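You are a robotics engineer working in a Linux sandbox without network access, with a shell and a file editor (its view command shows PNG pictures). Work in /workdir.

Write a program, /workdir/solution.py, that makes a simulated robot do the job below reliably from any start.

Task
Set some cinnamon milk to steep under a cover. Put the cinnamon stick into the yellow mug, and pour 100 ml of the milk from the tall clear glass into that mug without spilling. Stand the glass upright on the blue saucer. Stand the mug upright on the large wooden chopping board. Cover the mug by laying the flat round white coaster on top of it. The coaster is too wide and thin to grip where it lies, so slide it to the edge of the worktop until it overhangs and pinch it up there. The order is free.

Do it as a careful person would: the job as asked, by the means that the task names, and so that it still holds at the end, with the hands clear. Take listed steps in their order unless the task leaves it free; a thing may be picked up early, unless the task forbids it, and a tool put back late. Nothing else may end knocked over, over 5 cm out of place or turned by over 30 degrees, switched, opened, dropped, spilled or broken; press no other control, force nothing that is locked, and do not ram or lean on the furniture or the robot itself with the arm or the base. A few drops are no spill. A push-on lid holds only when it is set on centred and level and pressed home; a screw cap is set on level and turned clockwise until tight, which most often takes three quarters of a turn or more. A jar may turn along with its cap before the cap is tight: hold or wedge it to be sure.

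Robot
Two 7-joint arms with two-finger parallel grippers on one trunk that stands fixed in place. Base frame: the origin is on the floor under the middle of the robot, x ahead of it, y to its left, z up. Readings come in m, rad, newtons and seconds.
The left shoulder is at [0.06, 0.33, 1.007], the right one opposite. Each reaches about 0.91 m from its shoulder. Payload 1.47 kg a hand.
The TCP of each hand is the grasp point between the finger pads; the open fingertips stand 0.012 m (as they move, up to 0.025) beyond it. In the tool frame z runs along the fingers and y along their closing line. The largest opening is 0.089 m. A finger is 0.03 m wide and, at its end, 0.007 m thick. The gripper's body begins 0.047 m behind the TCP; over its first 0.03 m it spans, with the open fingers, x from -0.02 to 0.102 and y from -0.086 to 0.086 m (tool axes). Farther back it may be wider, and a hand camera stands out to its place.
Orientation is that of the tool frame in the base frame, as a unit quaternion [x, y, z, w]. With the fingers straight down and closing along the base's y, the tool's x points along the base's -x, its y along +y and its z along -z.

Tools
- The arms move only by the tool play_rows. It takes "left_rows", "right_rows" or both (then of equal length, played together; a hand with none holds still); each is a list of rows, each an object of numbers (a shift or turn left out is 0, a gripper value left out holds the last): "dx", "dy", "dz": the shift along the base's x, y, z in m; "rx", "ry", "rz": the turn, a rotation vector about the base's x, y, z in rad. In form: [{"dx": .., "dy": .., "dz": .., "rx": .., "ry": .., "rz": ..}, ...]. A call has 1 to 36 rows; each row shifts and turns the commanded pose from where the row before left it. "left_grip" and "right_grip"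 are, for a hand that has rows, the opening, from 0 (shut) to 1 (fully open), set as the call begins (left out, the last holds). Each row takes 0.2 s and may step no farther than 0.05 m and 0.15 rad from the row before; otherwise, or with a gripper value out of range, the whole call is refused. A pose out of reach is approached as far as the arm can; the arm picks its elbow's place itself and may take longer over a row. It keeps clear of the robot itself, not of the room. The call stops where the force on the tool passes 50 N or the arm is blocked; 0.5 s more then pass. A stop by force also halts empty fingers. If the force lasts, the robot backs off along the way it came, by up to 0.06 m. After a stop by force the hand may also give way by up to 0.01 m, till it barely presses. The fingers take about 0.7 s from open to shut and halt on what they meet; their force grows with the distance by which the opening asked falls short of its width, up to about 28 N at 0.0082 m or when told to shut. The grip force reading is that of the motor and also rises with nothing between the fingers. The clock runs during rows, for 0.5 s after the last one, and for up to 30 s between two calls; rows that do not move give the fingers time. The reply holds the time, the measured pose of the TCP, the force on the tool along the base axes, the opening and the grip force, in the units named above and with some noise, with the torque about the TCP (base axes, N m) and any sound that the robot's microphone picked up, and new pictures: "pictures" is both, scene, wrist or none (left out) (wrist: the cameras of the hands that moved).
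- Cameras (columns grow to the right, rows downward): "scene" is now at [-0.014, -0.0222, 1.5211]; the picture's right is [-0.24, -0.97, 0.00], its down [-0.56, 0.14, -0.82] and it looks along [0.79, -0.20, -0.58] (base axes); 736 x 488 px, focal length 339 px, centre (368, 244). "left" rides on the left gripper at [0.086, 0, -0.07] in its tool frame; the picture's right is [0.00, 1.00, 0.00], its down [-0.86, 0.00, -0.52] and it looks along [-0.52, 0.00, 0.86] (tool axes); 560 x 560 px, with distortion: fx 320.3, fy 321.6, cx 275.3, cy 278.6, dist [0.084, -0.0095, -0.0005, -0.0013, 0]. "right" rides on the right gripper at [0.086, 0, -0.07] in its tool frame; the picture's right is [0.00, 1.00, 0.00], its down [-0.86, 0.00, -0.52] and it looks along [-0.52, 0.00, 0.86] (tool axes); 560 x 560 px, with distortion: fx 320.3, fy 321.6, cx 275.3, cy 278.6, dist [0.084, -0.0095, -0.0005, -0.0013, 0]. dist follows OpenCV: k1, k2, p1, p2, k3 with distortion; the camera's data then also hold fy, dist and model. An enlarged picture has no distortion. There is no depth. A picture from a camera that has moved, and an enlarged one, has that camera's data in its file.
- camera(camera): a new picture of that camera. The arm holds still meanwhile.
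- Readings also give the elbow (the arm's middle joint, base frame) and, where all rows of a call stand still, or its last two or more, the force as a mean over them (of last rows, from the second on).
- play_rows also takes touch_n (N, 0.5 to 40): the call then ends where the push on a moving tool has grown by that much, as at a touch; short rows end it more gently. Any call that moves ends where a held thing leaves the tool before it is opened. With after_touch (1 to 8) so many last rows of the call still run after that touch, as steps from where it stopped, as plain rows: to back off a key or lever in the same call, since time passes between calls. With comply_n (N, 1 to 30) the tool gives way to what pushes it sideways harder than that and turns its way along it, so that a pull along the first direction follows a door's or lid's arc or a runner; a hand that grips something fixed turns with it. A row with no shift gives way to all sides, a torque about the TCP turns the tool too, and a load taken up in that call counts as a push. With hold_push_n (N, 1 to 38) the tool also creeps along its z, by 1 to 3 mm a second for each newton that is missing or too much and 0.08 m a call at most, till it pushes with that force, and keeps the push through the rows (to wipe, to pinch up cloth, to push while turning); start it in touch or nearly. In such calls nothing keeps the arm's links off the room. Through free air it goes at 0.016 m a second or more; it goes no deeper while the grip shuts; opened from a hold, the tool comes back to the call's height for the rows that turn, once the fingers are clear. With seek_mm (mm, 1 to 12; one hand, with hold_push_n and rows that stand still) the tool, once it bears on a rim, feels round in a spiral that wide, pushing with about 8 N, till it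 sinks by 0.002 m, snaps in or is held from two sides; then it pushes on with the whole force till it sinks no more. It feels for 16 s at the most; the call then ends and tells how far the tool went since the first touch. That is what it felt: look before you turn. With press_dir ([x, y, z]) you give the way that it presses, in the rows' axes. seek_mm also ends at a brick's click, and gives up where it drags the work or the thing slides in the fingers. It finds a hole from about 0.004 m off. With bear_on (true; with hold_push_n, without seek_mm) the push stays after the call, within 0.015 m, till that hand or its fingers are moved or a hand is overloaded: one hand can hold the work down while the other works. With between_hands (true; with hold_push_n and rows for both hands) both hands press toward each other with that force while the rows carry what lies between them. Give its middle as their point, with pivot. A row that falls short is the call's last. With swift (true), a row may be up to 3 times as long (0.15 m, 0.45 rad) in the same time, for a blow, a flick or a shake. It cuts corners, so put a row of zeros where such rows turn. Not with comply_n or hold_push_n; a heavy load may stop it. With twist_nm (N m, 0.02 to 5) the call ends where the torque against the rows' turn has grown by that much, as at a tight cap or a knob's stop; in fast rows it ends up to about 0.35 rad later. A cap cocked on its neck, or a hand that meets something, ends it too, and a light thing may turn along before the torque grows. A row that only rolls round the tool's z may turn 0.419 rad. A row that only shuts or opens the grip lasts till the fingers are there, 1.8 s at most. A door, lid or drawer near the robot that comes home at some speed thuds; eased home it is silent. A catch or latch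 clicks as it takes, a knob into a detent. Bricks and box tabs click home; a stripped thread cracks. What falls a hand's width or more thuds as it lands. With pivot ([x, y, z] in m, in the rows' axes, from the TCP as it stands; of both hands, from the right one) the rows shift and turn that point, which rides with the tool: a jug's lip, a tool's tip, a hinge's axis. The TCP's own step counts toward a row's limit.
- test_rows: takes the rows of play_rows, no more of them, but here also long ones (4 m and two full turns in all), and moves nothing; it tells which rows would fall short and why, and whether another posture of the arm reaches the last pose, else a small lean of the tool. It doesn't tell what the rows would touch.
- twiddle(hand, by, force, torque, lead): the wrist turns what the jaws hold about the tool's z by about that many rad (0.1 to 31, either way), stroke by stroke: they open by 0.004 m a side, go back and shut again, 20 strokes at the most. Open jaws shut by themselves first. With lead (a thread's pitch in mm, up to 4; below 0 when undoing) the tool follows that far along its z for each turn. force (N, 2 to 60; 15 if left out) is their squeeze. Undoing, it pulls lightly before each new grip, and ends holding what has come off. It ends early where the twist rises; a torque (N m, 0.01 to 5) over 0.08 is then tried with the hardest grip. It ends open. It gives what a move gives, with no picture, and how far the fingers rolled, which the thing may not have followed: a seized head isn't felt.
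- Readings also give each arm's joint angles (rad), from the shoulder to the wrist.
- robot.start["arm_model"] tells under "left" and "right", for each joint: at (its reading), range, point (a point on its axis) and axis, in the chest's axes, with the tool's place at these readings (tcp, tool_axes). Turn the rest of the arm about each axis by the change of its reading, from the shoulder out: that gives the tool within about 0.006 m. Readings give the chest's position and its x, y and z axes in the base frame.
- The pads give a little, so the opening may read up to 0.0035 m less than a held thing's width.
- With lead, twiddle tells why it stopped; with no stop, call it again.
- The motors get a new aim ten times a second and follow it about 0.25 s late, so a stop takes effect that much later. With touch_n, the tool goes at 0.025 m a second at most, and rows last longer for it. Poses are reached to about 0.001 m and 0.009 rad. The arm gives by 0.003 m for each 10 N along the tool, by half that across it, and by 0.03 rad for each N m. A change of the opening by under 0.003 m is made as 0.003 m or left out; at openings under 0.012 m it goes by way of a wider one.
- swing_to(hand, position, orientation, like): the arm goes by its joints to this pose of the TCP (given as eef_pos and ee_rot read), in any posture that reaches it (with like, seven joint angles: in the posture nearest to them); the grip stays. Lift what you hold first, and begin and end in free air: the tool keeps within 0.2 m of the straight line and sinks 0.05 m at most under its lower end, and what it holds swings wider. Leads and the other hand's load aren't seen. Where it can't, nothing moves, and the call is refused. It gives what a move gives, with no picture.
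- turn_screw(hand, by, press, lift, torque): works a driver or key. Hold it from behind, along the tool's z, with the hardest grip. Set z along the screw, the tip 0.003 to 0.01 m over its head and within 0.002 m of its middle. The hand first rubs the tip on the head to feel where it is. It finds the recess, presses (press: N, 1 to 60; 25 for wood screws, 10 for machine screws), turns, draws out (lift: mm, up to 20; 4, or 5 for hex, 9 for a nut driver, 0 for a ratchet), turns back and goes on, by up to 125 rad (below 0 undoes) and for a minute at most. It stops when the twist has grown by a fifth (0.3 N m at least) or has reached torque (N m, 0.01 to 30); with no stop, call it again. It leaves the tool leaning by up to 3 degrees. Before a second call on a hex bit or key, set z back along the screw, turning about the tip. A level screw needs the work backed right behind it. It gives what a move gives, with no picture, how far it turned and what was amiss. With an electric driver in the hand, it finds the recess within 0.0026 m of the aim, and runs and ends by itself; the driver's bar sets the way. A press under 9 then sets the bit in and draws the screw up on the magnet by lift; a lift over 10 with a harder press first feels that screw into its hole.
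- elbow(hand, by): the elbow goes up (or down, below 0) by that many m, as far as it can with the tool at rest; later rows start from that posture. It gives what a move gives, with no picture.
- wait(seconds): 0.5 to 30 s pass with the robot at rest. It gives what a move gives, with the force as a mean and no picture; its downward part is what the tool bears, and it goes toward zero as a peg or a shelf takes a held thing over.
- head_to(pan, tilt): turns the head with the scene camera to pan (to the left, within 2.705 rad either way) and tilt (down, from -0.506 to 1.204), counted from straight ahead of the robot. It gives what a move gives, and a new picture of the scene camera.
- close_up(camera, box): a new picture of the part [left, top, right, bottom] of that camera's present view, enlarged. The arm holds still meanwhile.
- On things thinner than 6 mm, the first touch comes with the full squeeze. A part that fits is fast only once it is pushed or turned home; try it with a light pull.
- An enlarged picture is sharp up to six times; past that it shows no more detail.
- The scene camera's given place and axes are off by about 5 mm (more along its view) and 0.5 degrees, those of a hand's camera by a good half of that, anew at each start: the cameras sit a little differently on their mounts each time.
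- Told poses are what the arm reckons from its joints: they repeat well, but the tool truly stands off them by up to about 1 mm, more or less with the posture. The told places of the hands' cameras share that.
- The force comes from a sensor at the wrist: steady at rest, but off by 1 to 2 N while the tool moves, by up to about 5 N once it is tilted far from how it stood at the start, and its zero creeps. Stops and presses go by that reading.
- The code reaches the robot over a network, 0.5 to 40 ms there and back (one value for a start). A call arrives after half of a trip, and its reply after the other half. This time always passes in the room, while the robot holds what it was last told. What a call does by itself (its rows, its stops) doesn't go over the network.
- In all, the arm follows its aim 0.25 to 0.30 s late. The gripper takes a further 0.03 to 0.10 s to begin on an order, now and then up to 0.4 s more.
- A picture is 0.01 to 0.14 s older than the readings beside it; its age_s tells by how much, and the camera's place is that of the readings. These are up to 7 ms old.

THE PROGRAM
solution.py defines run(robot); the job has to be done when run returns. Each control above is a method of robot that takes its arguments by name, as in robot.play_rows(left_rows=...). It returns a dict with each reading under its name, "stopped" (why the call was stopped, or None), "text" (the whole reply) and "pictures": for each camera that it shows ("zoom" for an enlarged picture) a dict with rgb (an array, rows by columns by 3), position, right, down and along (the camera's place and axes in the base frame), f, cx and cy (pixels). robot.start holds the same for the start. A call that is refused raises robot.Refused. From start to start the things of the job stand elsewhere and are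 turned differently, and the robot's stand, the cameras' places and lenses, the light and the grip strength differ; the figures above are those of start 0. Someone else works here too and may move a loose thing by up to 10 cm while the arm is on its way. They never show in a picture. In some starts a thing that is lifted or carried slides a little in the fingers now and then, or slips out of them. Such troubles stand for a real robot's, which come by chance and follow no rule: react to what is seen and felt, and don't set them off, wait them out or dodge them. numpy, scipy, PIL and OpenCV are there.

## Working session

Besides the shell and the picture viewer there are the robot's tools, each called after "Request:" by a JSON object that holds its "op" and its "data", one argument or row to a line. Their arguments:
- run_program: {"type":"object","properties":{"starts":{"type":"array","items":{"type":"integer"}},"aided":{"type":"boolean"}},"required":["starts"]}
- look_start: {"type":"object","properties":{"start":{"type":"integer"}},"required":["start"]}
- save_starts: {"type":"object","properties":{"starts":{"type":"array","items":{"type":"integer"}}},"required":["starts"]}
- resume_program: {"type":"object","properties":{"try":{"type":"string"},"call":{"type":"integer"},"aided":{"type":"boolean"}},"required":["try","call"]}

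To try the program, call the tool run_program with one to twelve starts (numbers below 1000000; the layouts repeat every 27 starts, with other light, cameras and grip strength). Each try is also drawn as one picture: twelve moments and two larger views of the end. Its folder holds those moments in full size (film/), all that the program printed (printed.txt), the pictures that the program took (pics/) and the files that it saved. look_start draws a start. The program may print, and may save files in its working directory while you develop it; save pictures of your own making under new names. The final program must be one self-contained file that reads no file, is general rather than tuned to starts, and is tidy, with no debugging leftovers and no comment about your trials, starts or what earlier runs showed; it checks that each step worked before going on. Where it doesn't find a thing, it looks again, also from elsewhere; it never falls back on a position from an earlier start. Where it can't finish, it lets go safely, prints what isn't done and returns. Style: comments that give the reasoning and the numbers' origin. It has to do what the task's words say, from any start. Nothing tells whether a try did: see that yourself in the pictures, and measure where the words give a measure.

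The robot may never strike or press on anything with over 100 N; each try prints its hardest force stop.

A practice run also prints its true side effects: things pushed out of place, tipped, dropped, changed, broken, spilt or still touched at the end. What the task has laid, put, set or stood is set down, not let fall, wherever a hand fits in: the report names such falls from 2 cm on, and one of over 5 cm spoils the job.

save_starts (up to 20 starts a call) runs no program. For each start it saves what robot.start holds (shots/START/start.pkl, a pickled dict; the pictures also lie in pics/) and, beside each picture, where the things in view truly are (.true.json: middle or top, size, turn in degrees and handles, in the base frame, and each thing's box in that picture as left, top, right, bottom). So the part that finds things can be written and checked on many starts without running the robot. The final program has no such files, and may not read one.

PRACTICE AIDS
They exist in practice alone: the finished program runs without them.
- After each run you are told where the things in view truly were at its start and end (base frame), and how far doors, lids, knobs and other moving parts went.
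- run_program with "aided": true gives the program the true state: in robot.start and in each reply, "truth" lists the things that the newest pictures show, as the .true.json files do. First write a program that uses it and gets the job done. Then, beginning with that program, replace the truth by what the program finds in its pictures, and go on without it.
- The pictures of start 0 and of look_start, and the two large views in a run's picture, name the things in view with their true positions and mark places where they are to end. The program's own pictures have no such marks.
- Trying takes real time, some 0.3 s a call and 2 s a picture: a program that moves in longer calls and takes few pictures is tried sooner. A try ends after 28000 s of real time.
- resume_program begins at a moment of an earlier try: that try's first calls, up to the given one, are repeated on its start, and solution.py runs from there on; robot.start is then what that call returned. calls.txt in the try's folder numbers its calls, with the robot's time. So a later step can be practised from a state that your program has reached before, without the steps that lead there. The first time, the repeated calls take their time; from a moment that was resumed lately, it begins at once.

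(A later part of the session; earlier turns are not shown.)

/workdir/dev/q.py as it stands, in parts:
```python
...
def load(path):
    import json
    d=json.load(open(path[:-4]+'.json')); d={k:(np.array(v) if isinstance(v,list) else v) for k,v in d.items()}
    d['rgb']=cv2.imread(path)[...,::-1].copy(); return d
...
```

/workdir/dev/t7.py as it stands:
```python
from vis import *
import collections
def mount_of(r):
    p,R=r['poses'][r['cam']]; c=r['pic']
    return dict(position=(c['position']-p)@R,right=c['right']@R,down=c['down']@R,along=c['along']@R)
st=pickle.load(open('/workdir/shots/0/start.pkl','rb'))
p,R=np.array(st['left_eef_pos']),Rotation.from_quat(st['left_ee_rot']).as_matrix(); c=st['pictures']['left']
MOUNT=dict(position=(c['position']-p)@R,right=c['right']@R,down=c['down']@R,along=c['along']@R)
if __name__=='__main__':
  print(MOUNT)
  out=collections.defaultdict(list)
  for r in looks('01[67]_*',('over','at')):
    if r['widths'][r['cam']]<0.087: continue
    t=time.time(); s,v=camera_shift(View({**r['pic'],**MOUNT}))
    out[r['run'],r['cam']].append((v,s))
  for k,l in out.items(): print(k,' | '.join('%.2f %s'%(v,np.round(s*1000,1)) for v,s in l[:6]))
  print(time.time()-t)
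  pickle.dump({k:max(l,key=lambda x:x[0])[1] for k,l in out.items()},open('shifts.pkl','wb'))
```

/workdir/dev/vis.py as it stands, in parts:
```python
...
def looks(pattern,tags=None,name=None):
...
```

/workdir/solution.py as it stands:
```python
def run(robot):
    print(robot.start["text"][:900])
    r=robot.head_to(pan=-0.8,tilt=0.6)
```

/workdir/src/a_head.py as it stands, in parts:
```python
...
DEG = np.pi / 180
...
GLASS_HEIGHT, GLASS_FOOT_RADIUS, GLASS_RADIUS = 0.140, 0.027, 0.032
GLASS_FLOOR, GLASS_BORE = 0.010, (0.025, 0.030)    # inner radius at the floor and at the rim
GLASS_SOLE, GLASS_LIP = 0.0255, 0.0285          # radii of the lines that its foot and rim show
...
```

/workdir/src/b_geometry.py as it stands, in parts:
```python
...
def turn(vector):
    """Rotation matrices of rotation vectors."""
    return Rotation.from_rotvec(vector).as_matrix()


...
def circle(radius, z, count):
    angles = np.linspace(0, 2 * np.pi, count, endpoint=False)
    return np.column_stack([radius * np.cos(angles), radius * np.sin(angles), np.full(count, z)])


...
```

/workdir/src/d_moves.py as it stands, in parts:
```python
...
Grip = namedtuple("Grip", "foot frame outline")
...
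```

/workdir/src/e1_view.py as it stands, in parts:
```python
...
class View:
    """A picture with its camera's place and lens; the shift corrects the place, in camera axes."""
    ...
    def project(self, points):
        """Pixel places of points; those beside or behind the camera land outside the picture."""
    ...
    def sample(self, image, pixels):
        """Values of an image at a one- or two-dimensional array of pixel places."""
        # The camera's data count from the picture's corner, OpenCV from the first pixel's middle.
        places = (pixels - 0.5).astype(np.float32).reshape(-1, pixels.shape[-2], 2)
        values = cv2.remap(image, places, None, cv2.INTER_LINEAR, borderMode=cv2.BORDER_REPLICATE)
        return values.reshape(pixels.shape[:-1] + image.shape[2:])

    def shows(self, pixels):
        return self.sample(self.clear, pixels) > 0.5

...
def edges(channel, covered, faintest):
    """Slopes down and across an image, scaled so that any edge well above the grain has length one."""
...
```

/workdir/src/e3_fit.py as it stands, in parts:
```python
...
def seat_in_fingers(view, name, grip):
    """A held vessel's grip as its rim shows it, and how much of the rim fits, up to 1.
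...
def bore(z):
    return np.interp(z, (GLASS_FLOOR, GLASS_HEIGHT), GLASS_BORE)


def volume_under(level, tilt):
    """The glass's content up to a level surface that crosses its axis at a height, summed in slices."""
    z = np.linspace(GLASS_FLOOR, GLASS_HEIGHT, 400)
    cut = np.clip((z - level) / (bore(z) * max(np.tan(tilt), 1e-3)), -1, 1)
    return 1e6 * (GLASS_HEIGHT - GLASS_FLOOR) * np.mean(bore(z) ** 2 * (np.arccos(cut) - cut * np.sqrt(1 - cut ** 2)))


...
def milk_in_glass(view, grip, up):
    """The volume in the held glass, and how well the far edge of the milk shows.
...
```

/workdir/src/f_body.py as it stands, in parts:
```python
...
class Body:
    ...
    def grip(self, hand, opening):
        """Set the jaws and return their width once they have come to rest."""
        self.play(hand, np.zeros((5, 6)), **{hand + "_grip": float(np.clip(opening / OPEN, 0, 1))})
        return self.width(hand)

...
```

```bash
cd /workdir/dev; export OMP_NUM_THREADS=1; cat > t19.py <<'E'
from vis import *
from t7 import MOUNT
import vis
SH=pickle.load(open('shifts.pkl','rb'))
def data(pats=('017_*','021_*')):
  D=[]
  for pat in pats:
    for r in looks(pat,('held','seat'),'glass'):
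        p,R=r['poses'][r['cam']]; g=Grip(*r['grip']); sh=r['shifts'][r['cam']][1] if 'shifts' in r else SH[r['run'],r['cam']]
        v=View({**r['pic'],**MOUNT},sh); v.clear[int(v.centre[1]+v.focal[1]*np.tan(37*DEG)):]=0
        g2,val=seat_in_fingers(v,'glass',g); t=[t for t in r['truth'] or [] if 'glass' in t['name']]
        if np.degrees(np.arccos((R@g2.frame)[2,2]))<47: D.append((r['id'],v,g2,R,t[0]['tilt'] if t else -1))
  return D
def joint(view,grip,up,AR=100,W=0.0):
    centre=grip.foot+grip.frame[:,2]*GLASS_HEIGHT
    slopes=edges(np.log(view.rgb[...,2]+12),view.clear>0,0.008)
    band=cv2.polylines(np.zeros_like(view.clear),[view.project(circle(0.030,0,60)@grip.frame.T+centre).astype(np.int32)],True,1.0,26)
    def along(lines):
        pixels=view.project(lines); way=np.gradient(pixels,axis=1); way=way[...,::-1]/np.linalg.norm(way,axis=-1,keepdims=True)
        s=view.sample(slopes,pixels)
        return (((s**2).sum(-1)-2*(s*way).sum(-1)**2)*view.shows(pixels)*(1-view.sample(band,pixels))).mean(1)
    tilts=np.arange(-4,4.01,0.2)*DEG; levels=np.arange(0.0,0.125,0.0004); M=[];F=[]
    for dt in tilts:
        frame=turn((0,dt,0))@grip.frame; foot=centre-frame[:,2]*GLASS_HEIGHT; lean=up@frame
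        around=np.linspace(-AR*DEG,AR*DEG,80)+0.5*np.arctan2(-lean[1],0.2-lean[0])
        rise=-(lean[0]*np.cos(around)+lean[1]*np.sin(around))/lean[2]; z=levels[:,None]
        for _ in range(3): z=levels[:,None]+bore(z)*rise
        edge=np.stack([bore(z)*np.cos(around),bore(z)*np.sin(around),np.maximum(z,GLASS_FLOOR)],-1)
        M.append(along(edge@frame.T+foot)*(z.max(1)<GLASS_HEIGHT-0.005))
        F.append(along((circle(GLASS_SOLE,0,80)[24:57]@frame.T+foot)[None])[0])
    M=np.array(M);F=np.array(F); S=M+W*F[:,None]
    i,j=np.unravel_index(S.argmax(),S.shape); w=np.maximum(S-0.85*S.max(),0)*(np.abs(levels-levels[j])<0.015)
    dt=(w.sum(1)@tilts)/w.sum(); lv=(w.sum(0)@levels)/w.sum(); lean=up@turn((0,dt,0))@grip.frame
    return volume_under(lv,np.arccos(min(lean[2],1))),dt/DEG,M[i,j],F.max(),tilts[F.argmax()]/DEG,M
if __name__=='__main__':
    D=data(); last=None
    for id_,v,g,R,tt in D:
        if id_.split(':')[0]!=last: last=id_.split(':')[0]; print('\n'+last,end=': ')
        V0,q0=milk_in_glass(v,g,R[2]); V,dt,q,fq,ft,M=joint(v,g,R[2])
        print('%s t%d old%.0f new%.0f(%.1f,%.2f) F%.1f(%.2f) |'%(id_.split(':')[1],tt,V0,V,dt,q,ft,fq),end=' ')
E
time python t19.py
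```

```text
017_0: 13 t0 old160 new155(1.5,0.79) F0.0(0.50) | 14 t0 old159 new155(1.2,0.78) F0.0(0.49) | 15 t0 old160 new155(1.8,0.88) F0.0(0.53) | 17 t30 old158 new155(2.0,0.91) F0.0(0.53) | 18 t45 old156 new155(1.2,0.72) F-0.2(0.47) | 23 t0 old98 new92(1.3,0.74) F0.0(0.53) | 24 t0 old98 new92(1.3,0.75) F0.0(0.53) | 25 t0 old95 new87(1.1,0.46) F0.0(0.49) | 
017_1: 13 t0 old169 new165(1.7,0.79) F0.0(0.74) | 14 t0 old169 new165(1.7,0.80) F0.0(0.59) | 15 t0 old167 new165(0.8,0.83) F-0.6(0.68) | 17 t30 old167 new165(1.5,0.80) F0.0(0.56) | 18 t45 old166 new166(1.5,0.76) F0.0(0.75) | 23 t0 old81 new83(-0.3,0.66) F0.4(0.70) | 24 t0 old81 new82(-0.2,0.66) F0.4(0.70) | 25 t1 old89 new79(1.7,0.49) F-0.2(0.54) | 
017_23: 25 t0 old149 new144(1.5,0.83) F0.0(0.63) | 26 t0 old149 new144(1.8,0.84) F0.0(0.54) | 27 t0 old150 new144(1.7,0.80) F0.0(0.65) | 29 t30 old146 new144(1.6,0.74) F0.0(0.47) | 30 t45 old144 new144(1.7,0.76) F3.8(0.23) | 35 t0 old86 new80(1.2,0.56) F0.0(0.64) | 36 t0 old86 new80(1.3,0.57) F0.0(0.64) | 37 t1 old86 new78(1.4,0.68) F0.0(0.58) | 
017_3: 13 t0 old146 new140(1.9,0.82) F0.6(0.68) | 14 t0 old144 new140(1.2,0.82) F0.0(0.63) | 15 t0 old146 new134(2.6,0.92) F0.8(0.64) | 16 t0 old146 new134(2.6,0.92) F0.6(0.64) | 17 t0 old146 new134(2.7,0.91) F0.8(0.66) | 18 t0 old146 new134(2.6,0.92) F0.8(0.64) | 19 t1 old144 new134(2.1,0.92) F0.2(0.29) | 25 t0 old145 new140(1.4,0.85) F0.2(0.67) | 26 t0 old144 new140(1.2,0.84) F0.0(0.59) | 27 t0 old143 new139(1.3,0.86) F0.0(0.72) | 29 t30 old142 new137(2.1,0.78) F-1.8(0.19) | 30 t45 old139 new138(2.0,0.86) F1.4(0.09) | 35 t0 old84 new76(1.5,0.49) F0.0(0.71) | 36 t0 old84 new76(1.5,0.49) F0.0(0.72) | 37 t0 old85 new75(1.7,0.64) F0.0(0.68) | 
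017_5: 13 t0 old188 new182(2.8,0.67) F0.4(0.63) | 14 t0 old187 new182(2.4,0.53) F0.0(0.59) | 15 t0 old187 new182(2.2,0.74) F0.0(0.62) | 17 t30 old186 new183(2.9,0.82) F0.0(0.52) | 18 t45 old179 new181(3.5,0.64) F0.0(0.43) | 23 t1 old89 new84(0.9,0.41) F0.0(0.61) | 24 t1 old89 new84(0.9,0.40) F0.0(0.61) | 25 t0 old91 new87(0.6,0.43) F0.0(0.60) | 
017_6: 23 t0 old150 new144(1.9,0.70) F0.0(0.70) | 24 t0 old150 new145(1.7,0.71) F0.0(0.67) | 25 t0 old151 new145(1.7,0.84) F0.0(0.64) | 27 t30 old148 new145(1.8,0.89) F0.0(0.69) | 28 t45 old146 new144(2.9,0.86) F0.2(0.61) | 33 t2 old92 new74(3.0,0.65) F0.0(0.40) | 34 t2 old92 new75(3.0,0.65) F0.0(0.41) | 35 t2 old104 new83(3.7,0.47) F1.8(0.36) | 
017_9: 13 t0 old159 new151(2.5,0.94) F0.6(0.62) | 14 t0 old157 new151(1.9,0.95) F0.0(0.58) | 15 t0 old159 new151(2.4,0.88) F0.0(0.59) | 17 t30 old157 new153(2.5,0.92) F0.4(0.05) | 18 t45 old154 new154(2.6,0.81) F0.6(0.19) | 23 t1 old98 new93(0.9,0.65) F0.0(0.55) | 24 t1 old98 new93(0.9,0.65) F0.0(0.54) | 25 t1 old99 new86(2.2,0.83) F0.0(0.57) | 
021_0: 22 t1 old159 new153(2.1,0.68) F0.0(0.44) | 23 t1 old159 new155(1.6,0.67) F0.0(0.40) | 24 t1 old160 new155(1.8,0.88) F0.0(0.51) | 26 t1 old159 new154(1.9,0.80) F0.0(0.49) | 27 t1 old159 new154(1.6,0.81) F0.0(0.50) | 28 t1 old160 new154(1.8,0.81) F0.0(0.51) | 68 t1 old160 new153(2.5,0.89) F0.0(0.56) | 69 t1 old159 new152(2.5,0.81) F0.0(0.54) | 70 t1 old160 new155(2.1,0.78) F0.0(0.53) | 72 t1 old160 new155(2.1,0.79) F0.0(0.53) | 73 t1 old160 new154(2.2,0.77) F0.0(0.53) | 74 t1 old160 new155(2.1,0.77) F0.0(0.53) | 87 t1 old160 new155(2.1,0.85) F0.0(0.54) | 88 t1 old160 new155(1.9,0.85) F0.0(0.50) | 89 t1 old160 new153(2.4,0.72) F0.0(0.52) | 93 t1 old160 new156(1.8,0.79) F0.0(0.52) | 94 t15 old152 new155(-0.9,0.77) F0.0(0.55) | 95 t1 old160 new156(1.9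,0.82) F0.0(0.50) | 96 t1 old160 new155(2.0,0.81) F0.0(0.52) | 110 t1 old160 new155(2.1,0.88) F0.0(0.57) | 111 t1 old160 new154(2.3,0.83) F0.0(0.54) | 112 t0 old162 new161(0.3,0.80) F0.0(0.54) | 114 t0 old159 new157(1.1,0.75) F0.0(0.52) | 115 t0 old160 new157(1.1,0.75) F0.0(0.52) | 116 t0 old160 new157(1.2,0.74) F0.0(0.53) | 129 t1 old160 new154(2.5,0.67) F0.0(0.54) | 130 t1 old160 new154(2.4,0.64) F0.0(0.51) | 131 t1 old160 new155(2.1,0.70) F0.0(0.53) | 133 t1 old160 new155(2.2,0.66) F0.0(0.51) | 134 t1 old160 new155(2.2,0.68) F0.0(0.51) | 135 t1 old160 new155(2.2,0.67) F0.0(0.51) | 148 t1 old160 new156(2.0,0.82) F0.0(0.61) | 149 t1 old160 new154(2.5,0.74) F0.0(0.60) | 150 t1 old161 new155(2.2,0.77) F0.0(0.59) | 154 t1 old160 new155(2.1,0.74) F0.0(0.58) | 155 t15 old160 new155(2.4,0.77) F0.0(0.60) | 156 t30 old159 new155(2.5,0.78) F0.0(0.53) | 157 t31 old69 new60(2.5,0.47) F0.0(0.59) | 158 t15 old50 new50(-0.0,0.42) F0.2(0.62) | 159 t1 old71 new55(2.7,0.49) F0.0(0.59) | 160 t1 old71 new55(2.5,0.51) F0.0(0.58) | 174 t1 old68 new52(2.9,0.58) F0.0(0.45) | 175 t1 old67 new50(2.9,0.56) F0.0(0.39) | 176 t1 old67 new53(3.0,0.51) F0.0(0.41) | 178 t1 old64 new54(2.1,0.47) F0.0(0.40) | 179 t16 old66 new52(3.3,0.54) F0.0(0.36) | 180 t30 old66 new56(2.9,0.55) F0.2(0.49) | 181 t31 old63 new54(3.1,0.47) F0.0(0.48) | 182 t16 old66 new52(3.3,0.52) F0.2(0.36) | 183 t1 old63 new52(2.4,0.46) F0.0(0.39) | 184 t31 old61 new52(2.7,0.53) F0.0(0.50) | 185 t15 old64 new49(3.4,0.47) F0.4(0.33) | 186 t1 old61 new49(2.3,0.46) F0.0(0.40) | 187 t1 old61 new48(2.3,0.49) F0.0(0.39) | 188 t1 old72 new46(3.2,0.32) F0.4(0.33) | 
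021_4: 20 t0 old151 new146(2.0,0.85) F0.0(0.66) | 21 t0 old151 new146(1.7,0.83) F0.0(0.61) | 22 t1 old152 new147(2.0,0.85) F0.0(0.71) | 24 t1 old152 new147(1.9,0.84) F0.0(0.69) | 25 t15 old151 new147(1.8,0.78) F0.0(0.34) | 26 t30 old150 new147(2.0,0.82) F1.0(0.36) | 27 t28 old82 new75(2.0,0.43) F3.0(0.33) | 28 t13 old86 new86(0.2,0.53) F1.8(0.19) | 29 t2 old77 new62(2.1,0.51) F0.0(0.47) | 30 t28 old37 new30(1.1,0.46) F-0.2(0.37) | 31 t12 old63 new51(1.9,0.36) F2.0(0.20) | 32 t2 old52 new27(2.8,0.39) F0.0(0.45) | 33 t3 old52 new28(2.7,0.38) F0.0(0.46) | 34 t1 old42 new27(2.3,0.56) F-0.2(0.39) | 
real	0m44.416s
user	0m41.220s
sys	0m4.169s
```

```bash
cd /workdir; ls; wc -l src/*.py; cat build.py; ls dev
```

```text
build.py
dev
pics
runs
shots
solution.py
src
start0
v
    48 src/a_head.py
   114 src/b_geometry.py
   209 src/c_plan.py
   486 src/d_moves.py
   104 src/e1_view.py
   206 src/e2_find.py
   158 src/e3_fit.py
   204 src/e4_eyes.py
    99 src/f_body.py
   518 src/g_job.py
  2146 total
import sys,re
mode=sys.argv[1]
R=lambda f:open('/workdir/'+f).read()
parts=[R('src/'+f) for f in('a_head.py','b_geometry.py','c_plan.py','d_moves.py')]
if mode=='aided': parts+=[R('dev/aided_eyes.py')]
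else: parts+=[R('src/'+f) for f in('e1_view.py','e2_find.py','e3_fit.py','e4_eyes.py')]
parts+=[R('src/f_body.py'),R('src/g_job.py')]
s=parts[0]+'\n\n\n'.join(p.strip('\n') for p in parts[1:])+'\n'
if mode=='final':
    s=''.join(l for l in s.splitlines(True) if not re.match(r'\s*trace\(',l))
else:
    s+='''

np.set_printoptions(precision=4,suppress=True,linewidth=170)
def trace(*a):
    t=" ".join(map(str,[round(float(x),4) if isinstance(x,float) else x for x in a]))
    open("trace.txt","a").write(t+"\\n")
'''
    if mode=='dev': s+=R('dev/logger.py')
    for f in sys.argv[2:]: s+=R(f)
open('/workdir/solution.py','w').write(s)
compile(s,'solution','exec'); print(len(s.splitlines()),'lines')
__pycache__
aided_eyes.py
exp_spill.py
kin0.py
lay.py
layouts.pkl
logger.py
m2.py
meas.py
mont.py
plantest.py
plantest2.py
q.py
shifts.pkl
solution_021.py
solution_aided_017.py
t1.py
t10.py
t11.py
t12.py
t13.py
t14.py
t15.pkl
t15.py
t16.py
t17.py
t18.py
t19.py
t2.py
t3.py
t4.py
t5.py
t6.py
t7.py
t8.py
t9.py
vis.py
```

```bash
cd /workdir; cat src/a_head.py src/b_geometry.py src/c_plan.py
```

```text
"""Cinnamon milk, set to steep under a cover.

The mug goes onto the board first, while it is empty. Then the stick goes in, 100 ml of milk are
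poured, the glass is stood on the saucer, and the coaster is slid to the edge, pinched and laid on.

The head camera finds the things to about a centimetre, a hand camera again just before each is
used. Moves are chosen by a search over grips and arm postures against a model of the worktop.
Lengths are in m, angles in rad, volumes in ml, and places in the base frame.
"""
from collections import namedtuple
from functools import partial

import cv2
import numpy as np
from scipy.optimize import least_squares
from scipy.spatial.transform import Rotation

DEG = np.pi / 180
UP = np.array([0.0, 0.0, 1.0])
HANDS = ("left", "right")
DOSE = 100.0

# The sizes of the kitchen's things, as measured in enlarged pictures.
TOP, TOP_THICKNESS = 0.91, 0.028                # the worktop
BOARD_SIZE, BOARD_HEIGHT = (0.45, 0.32), 0.018
MUG_HEIGHT, MUG_RADIUS, MUG_INNER, MUG_FLOOR = 0.092, 0.041, 0.0355, 0.006
HANDLE_REACH, HANDLE_LOW, HANDLE_HIGH = 0.076, 0.012, 0.081
HANDLE_LINE = ((0.050, 0.074), (0.060, 0.074), (0.068, 0.068), (0.070, 0.056), (0.069, 0.044),
               (0.065, 0.033), (0.058, 0.025), (0.049, 0.020))     # its middle, as (reach, height)
GLASS_HEIGHT, GLASS_FOOT_RADIUS, GLASS_RADIUS = 0.140, 0.027, 0.032
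GLASS_FLOOR, GLASS_BORE = 0.010, (0.025, 0.030)    # inner radius at the floor and at the rim
GLASS_SOLE, GLASS_LIP = 0.0255, 0.0285          # radii of the lines that its foot and rim show
SAUCER_RADIUS, SAUCER_HEIGHT, SAUCER_WELL = 0.065, 0.018, 0.005
COASTER_RADIUS, COASTER_HEIGHT = 0.066, 0.007
STICK_LENGTH, STICK_WIDTH, STICK_HEIGHT = 0.080, 0.012, 0.010

HEAD = np.array([0.0, 0.0, 1.51])               # about where the head's camera is
OPEN = 0.089                                    # the jaws' widest opening


class Trouble(Exception):
    """A step did not go as planned; it may be tried again after a fresh look."""


class NoWay(Trouble):
    """Neither arm can begin a step as things stand; nothing has been moved."""


# ---------------------------------------------------------------------------------------------
# Geometry and kinematics
# ---------------------------------------------------------------------------------------------

def heading(angle):
    return np.array([np.cos(angle), np.sin(angle), 0.0])


def bearing(vector):
    return float(np.arctan2(vector[1], vector[0]))


def flat(vector):
    """Length of the level part of a vector."""
    return float(np.hypot(vector[0], vector[1]))


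def at_height(point, z):
    return np.array([point[0], point[1], z])


def turn(vector):
    """Rotation matrices of rotation vectors."""
    return Rotation.from_rotvec(vector).as_matrix()


def turn_between(start, end):
    """Rotation vectors, about the base's axes, that carry one orientation into another."""
    return Rotation.from_matrix(end @ np.swapaxes(start, -1, -2)).as_rotvec()


def tool_frame(azimuth, pitch, roll=0.0):
    """Fingers pointing along an azimuth, pitched down; with no roll the camera is on top."""
    z = heading(azimuth) * np.cos(pitch) - UP * np.sin(pitch)
    y = heading(azimuth - np.pi / 2)
    return turn(z * roll) @ np.column_stack([np.cross(y, z), y, z])


def circle(radius, z, count):
    angles = np.linspace(0, 2 * np.pi, count, endpoint=False)
    return np.column_stack([radius * np.cos(angles), radius * np.sin(angles), np.full(count, z)])


class Arm:
    """Kinematics of one arm from the robot's own model, for many postures at once."""

    def __init__(self, start, hand):
        model = start["arm_model"][hand]
        chest, chest_axes = np.array(start["chest position"]), np.array(start["chest axes"])
        axes = np.array(model["axis"]) @ chest_axes
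        self.axes = axes / np.linalg.norm(axes, axis=1, keepdims=True)
        self.points = np.array(model["point"]) @ chest_axes + chest
        self.tcp = np.array(model["tcp"]) @ chest_axes + chest
        self.frame = (np.array(model["tool_axes"]) @ chest_axes).T
        self.readings = np.array(model["at"])
        self.low, self.high = np.array(model["range"]).T
        self.shoulder = self.points[1]
        self.sense = np.sign(self.axes[0, 2])       # the left arm's first joint turns clockwise
        self.skews = [np.cross(np.eye(3), axis) for axis in self.axes]

    def forward(self, joints):
        """Tool places and frames, joint points and joint axes for postures of shape (n, 7)."""
        angles = (joints - self.readings)[:, :, None, None]
        sines, versines = np.sin(angles), 1 - np.cos(angles)
        rotation = np.broadcast_to(np.eye(3), (len(joints), 3, 3))
        point = np.broadcast_to(self.points[0], (len(joints), 3))
        links = np.diff(np.vstack([self.points, self.tcp]), axis=0)
        points, axes = [], []
        for j, skew in enumerate(self.skews):
            points.append(point)
            axes.append(rotation @ self.axes[j])
            rotation = rotation @ (np.eye(3) + sines[:, j] * skew + versines[:, j] * (skew @ skew))
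            point = point + rotation @ links[j]
        return point, rotation @ self.frame, np.stack(points, 1), np.stack(axes, 1)

    def approach(self, joints, places, frames, rounds, damping=1e-5):
        """Least joint motion toward tool poses, which is how play_rows steers the arm.

        Returns the postures, the error left, and how far each is from a singular posture.
        """
        for remaining in range(rounds, -1, -1):
            place, frame, points, axes = self.forward(joints)
            error = np.hstack([places - place, np.cross(frame, frames, axis=1).sum(2) / 2])
            jacobian = np.concatenate([np.cross(axes, place[:, None] - points), axes], 2)
            gram = np.swapaxes(jacobian, 1, 2) @ jacobian
            if remaining:
                pull = np.linalg.solve(gram + damping * np.eye(6), error[..., None])
                step = (jacobian @ pull)[..., 0]
                step /= np.maximum(1, np.abs(step).max(1, keepdims=True) / 0.6)
                joints = np.clip(joints + step, self.low, self.high)
        reversed_frame = (frame * frames).sum((1, 2)) < 0
        miss = np.abs(error).max(1) + reversed_frame
        return joints, miss, np.sqrt(np.abs(np.linalg.det(gram)))

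    def postures(self, places, frames):
        """Distinct postures for each tool pose, as (index of the pose, joints)."""
        # Seeds: the elbow above the arm's line or to either side of it, times the wrist's bends.
        seeds = np.array([[swivel, 0.3, -1.4 * swivel, 1.7, twist, bend, roll]
                          for swivel in (-0.7, 0.0, 0.7)
                          for twist, bend in ((0, 1.2), (0, -0.9), (2.0, 1.2), (-2.0, 1.2))
                          for roll in (-1.6, 1.6)])
        index = np.repeat(np.arange(len(places)), len(seeds))
        joints = np.tile(seeds, (len(places), 1))
        wrists = (places - 0.25 * frames[:, :, 2] - self.shoulder)[index]
        joints[:, 0] += self.sense * np.arctan2(wrists[:, 1], wrists[:, 0])
        joints, _, _ = self.approach(joints, places[index], frames[index], 14, damping=5e-3)
        joints, miss, _ = self.approach(joints, places[index], frames[index], 4)
        reached = miss < 1e-3
        index, joints = index[reached], joints[reached]
        _, first = np.unique(np.column_stack([index, np.round(joints / 0.6)]), axis=0,
                             return_index=True)
        return index[first], joints[first]


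# ---------------------------------------------------------------------------------------------
# Clearance and the search for moves
# ---------------------------------------------------------------------------------------------

# One straight move of the tool. "load" holds the spheres of a carried thing in the tool frame;
# "touch" lists the (part, obstacle) pairs that are meant to meet, with part "all" for the hand.
Leg = namedtuple("Leg", "place frame width load touch", defaults=(None, ()))

# A way to do one stage of a step: its legs, how much it is disliked, and what it has settled.
Option = namedtuple("Option", "legs cost choice")

# A planned run of stages: "first" and "last" are postures, "choice" is all that has been settled,
# and "stages" holds, for each stage, its legs and what had been settled with it.
Plan = namedtuple("Plan", "hand first last stages cost choice")

Prism = namedtuple("Prism", "x y yaw half_x half_y radius low high")


def post(place, radius, low, high):
    return Prism(place[0], place[1], 0.0, 0.0, 0.0, radius, low, high)


def spheres(points, radius):
    points = np.reshape(points, (-1, 3))
    return np.column_stack([points, np.broadcast_to(radius, len(points))])


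def fingertip(width):
    """How far the fingertips stand beyond the TCP; the linkage swings them out as it shuts."""
    return float(np.interp(width, (0.0, 0.025, 0.061, OPEN), (0.025, 0.024, 0.020, 0.012)))


def finger_spheres(width):
    tip, half = fingertip(width), width / 2
    return np.array([[x, side * (half + out), tip - back, radius]
                     for x in (-0.010, 0.010) for side in (-1, 1)
                     for out, back, radius in ((0.003, 0.004, 0.005), (0.006, 0.022, 0.007))])


def palm_spheres(width):
    """Knuckles, body, camera and wrist housing, from the gripper's outline in the pictures."""
    widths = (0.008, 0.025, 0.061, OPEN)
    out = np.interp(width, widths, (0.056, 0.064, 0.078, 0.086)) - 0.014
    back = np.interp(width, widths, (-0.043, -0.047, -0.058, -0.070))
    paired = [(0, width / 2 + 0.012, fingertip(width) - 0.045, 0.014), (0, out, back, 0.016),
              (0, 0.045, -0.09, 0.016), (0.004, 0.026, -0.071, 0.026), (0, 0.018, -0.115, 0.036)]
    return np.array([(x, side * y, z, r) for x, y, z, r in paired for side in (-1, 1)]
                    + [(0.095, 0, -0.083, 0.022), (0.065, 0, -0.105, 0.014), (0, 0, -0.16, 0.040),
                       (0, 0, -0.21, 0.045), (0, 0, -0.27, 0.047)])


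def arm_spheres(points, axes):
    """Upper arm, elbow, forearm and wrist; the joint housings stand out along their axes."""
    elbow, wrist = points[:, 3], points[:, 5]
    forearm = axes[:, 4] * np.sign((axes[:, 4] * (wrist - elbow)).sum(1, keepdims=True))
    centres = [(points[:, 1] + 2 * points[:, 2]) / 3, elbow + 0.04 * axes[:, 3],
               elbow - 0.04 * axes[:, 3], wrist - 0.25 * forearm, wrist - 0.17 * forearm,
               wrist - 0.09 * forearm, wrist + 0.04 * axes[:, 5], wrist - 0.04 * axes[:, 5]]
    return np.stack(centres, 1), np.array([0.08, 0.08, 0.08, 0.06, 0.055, 0.065, 0.05, 0.05])


def gaps(prisms, centres, radii):
    """Distance from spheres (n, m) to upright prisms with round corners (k): shape (n, m, k)."""
    x, y, yaw, half_x, half_y, radius, low, high = np.array(prisms, np.float32).T
    centres = centres.astype(np.float32)[..., None]
    dx, dy, z = centres[..., 0, :] - x, centres[..., 1, :] - y, centres[..., 2, :]
    a = np.abs(dx * np.cos(yaw) + dy * np.sin(yaw)) - half_x
    b = np.abs(dy * np.cos(yaw) - dx * np.sin(yaw)) - half_y
    side = np.maximum(np.sqrt(np.maximum(a, 0) ** 2 + np.maximum(b, 0) ** 2) - radius, 0)
    over = np.maximum(np.maximum(low - z, z - high), 0)
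    return np.sqrt(side * side + over * over) - np.asarray(radii, np.float32)[..., None]


class Planner:
    """Beam search over the stages of a step, for one arm among given obstacles."""

    # Least clearance. Fingers and loads pass close by design; the arm's model is the roughest.
    MARGINS = {"fingers": 0.003, "load": 0.003, "palm": 0.003, "arm": 0.010}
    ROOMY = 0.03            # more clearance than this earns nothing: twice the head camera's error
    LIMIT_MARGIN = 0.07     # rad that every joint stays inside its range

    def __init__(self, hand, arm, obstacles):
        self.hand, self.arm = hand, arm
        self.names, self.prisms = list(obstacles), list(obstacles.values())

    def clearance(self, joints, width, loads=None, touch=()):
        """The clearance to spare in each posture."""
        place, frame, points, axes = self.arm.forward(joints)
        parts = {"fingers": finger_spheres(width), "palm": palm_spheres(width)}
        if loads is not None:
            parts["load"] = loads
        centres = {part: place[:, None] + balls[..., :3] @ np.swapaxes(frame, 1, 2)
                   for part, balls in parts.items()}
        radii = {part: balls[..., 3] for part, balls in parts.items()}
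        centres["arm"], radii["arm"] = arm_spheres(points, axes)
        spare = np.ones(len(joints))
        for part, balls in centres.items():
            skipped = {name for who, name in touch if who == part or (who == "all" and part != "arm")}
            if part == "arm":
                skipped.add(self.hand + " base")
            # Only obstacles near the cloud of all these spheres need the exact test.
            low, high = balls.min((0, 1)), balls.max((0, 1))
            near = gaps(self.prisms, (low + high)[None, None] / 2,
                        np.linalg.norm(high - low) / 2 + radii[part].max())[0, 0] < 2 * self.ROOMY
            prisms = [p for p, name, close in zip(self.prisms, self.names, near)
                      if close and name not in skipped]
            if prisms:
                least = gaps(prisms, balls, radii[part]).min((1, 2))
                spare = np.minimum(spare, least - self.MARGINS[part])
        # The hand against its own upper arm, and the wrist against the column it stands on.
        own = np.linalg.norm(centres["palm"] - centres["arm"][:, :1], axis=2) - radii["palm"] - 0.08
        column = gaps([self.prisms[self.names.index(self.hand + " base")]], centres["arm"][:, 4:],
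                      radii["arm"][4:])
        return np.minimum(spare, np.minimum(own.min(1), column.min((1, 2))))

    def swing_clearance(self, start, ends, width):
        """The clearance to spare on the straight ways in joint space from one posture to many."""
        shares = np.linspace(0, 1, 14)[1:-1, None, None]
        joints = (start + shares * (ends - start)).reshape(-1, 7)
        return self.clearance(joints, width).reshape(len(shares), -1).min(0)

    def follow(self, joints, options):
        """Run each option's legs from its posture. Returns end postures and costs (inf: no way)."""
        joints, cost = joints.copy(), np.zeros(len(joints))
        for number, model in enumerate(options[0].legs):
            alive = np.flatnonzero(np.isfinite(cost))
            if not len(alive):
                break
            legs = [options[i].legs[number] for i in alive]
            loads = None if model.load is None else np.array([leg.load for leg in legs])
            place, frame, _, _ = self.arm.forward(joints[alive])
            shift = np.array([leg.place for leg in legs]) - place
            spin = turn_between(frame, np.array([leg.frame for leg in legs]))
            # Steps of 3 cm or 0.17 rad are too short to jump over any of the things.
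            size = np.maximum(np.linalg.norm(shift, axis=1) / 0.03, np.linalg.norm(spin, axis=1) / 0.17)
            counts = np.maximum(1, np.ceil(size))
            worst = np.zeros(len(alive))
            for step in range(1, int(counts.max()) + 1):
                on = np.flatnonzero((step <= counts) & np.isfinite(worst))
                if not len(on):
                    break
                share, before = (step / counts[on])[:, None], joints[alive[on]]
                after, miss, agility = self.arm.approach(
                    before, place[on] + share * shift[on], turn(share * spin[on]) @ frame[on], 3)
                joints[alive[on]] = after
                spare = self.clearance(after, model.width, None if loads is None else loads[on],
                                       model.touch)
                limit = np.minimum(after - self.arm.low, self.arm.high - after).min(1)
                travel = np.abs(after - before).max(1)
                # Agility is about 0.1 in the open and 0 with the arm stretched or axes in line.
                unease = (np.maximum(0, 1 - spare / self.ROOMY) ** 2 + np.maximum(0, 1 - limit / 0.4) ** 2
                          + 2 * np.maximum(0, 1 - agility / 0.04) ** 2)
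                unease[(miss > 1e-3) | (spare < 0) | (limit < self.LIMIT_MARGIN) | (travel > 0.5)
                       | (agility < 0.008)] = np.inf
                worst[on] = np.maximum(worst[on], unease)
                cost[alive[on]] += 0.03 * travel
            cost[alive] += worst * min(1.0, 3 / len(options[0].legs))
        return joints, cost

    def extend(self, plans, stage, breadth):
        """Try every option of the next stage on every plan, and keep the best."""
        offers = {id(plan.choice): plan.choice for plan in plans}
        offers = {key: stage(self.hand, choice) for key, choice in offers.items()}
        pairs = [(plan, option) for plan in plans for option in offers[id(plan.choice)]]
        if not pairs:
            return []
        lasts, costs = self.follow(np.array([plan.last for plan, _ in pairs]), [o for _, o in pairs])
        costs += [plan.cost + option.cost for plan, option in pairs]
        return self.best([(plan, option, last, cost) for (plan, option), last, cost
                          in zip(pairs, lasts, costs) if np.isfinite(cost)], breadth)

    @staticmethod
    def best(results, breadth):
        """The cheapest, with at most four postures for an option, so that the beam stays varied."""
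        kept, choices, counts = [], {}, {}
        for plan, option, last, cost in sorted(results, key=lambda result: result[3]):
            key = id(option)
            counts[key] = counts.get(key, 0) + 1
            if counts[key] <= 4 and len(kept) < breadth:
                choice = choices.setdefault(key, {**plan.choice, **option.choice})
                kept.append(Plan(plan.hand, plan.first, last, plan.stages + [(option.legs, choice)],
                                 cost, choice))
        return kept

    def search(self, stages, joints, choice, free, breadth):
        """Plans for all stages, best first.

        They begin in the present posture or, if free, in any posture at the first leg's pose.
        """
        if free:
            options = stages[0](self.hand, choice)
            if not options:
                return []
            index, firsts = self.arm.postures(np.array([o.legs[0].place for o in options]),
                                              np.array([o.legs[0].frame for o in options]))
            if not len(index):
                return []
            lasts, costs = self.follow(firsts, [options[i] for i in index])
            costs += 0.05 * np.abs(firsts - joints).max(1) + [options[i].cost for i in index]
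            plans = self.best([(Plan(self.hand, first, first, [], 0.0, choice), options[i], last, cost)
                               for i, first, last, cost in zip(index, firsts, lasts, costs)
                               if np.isfinite(cost)], breadth)
        else:
            plans = self.extend([Plan(self.hand, joints, joints, [], 0.0, choice)], stages[0], breadth)
        for stage in stages[1:]:
            plans = self.extend(plans, stage, breadth)
        return plans
```

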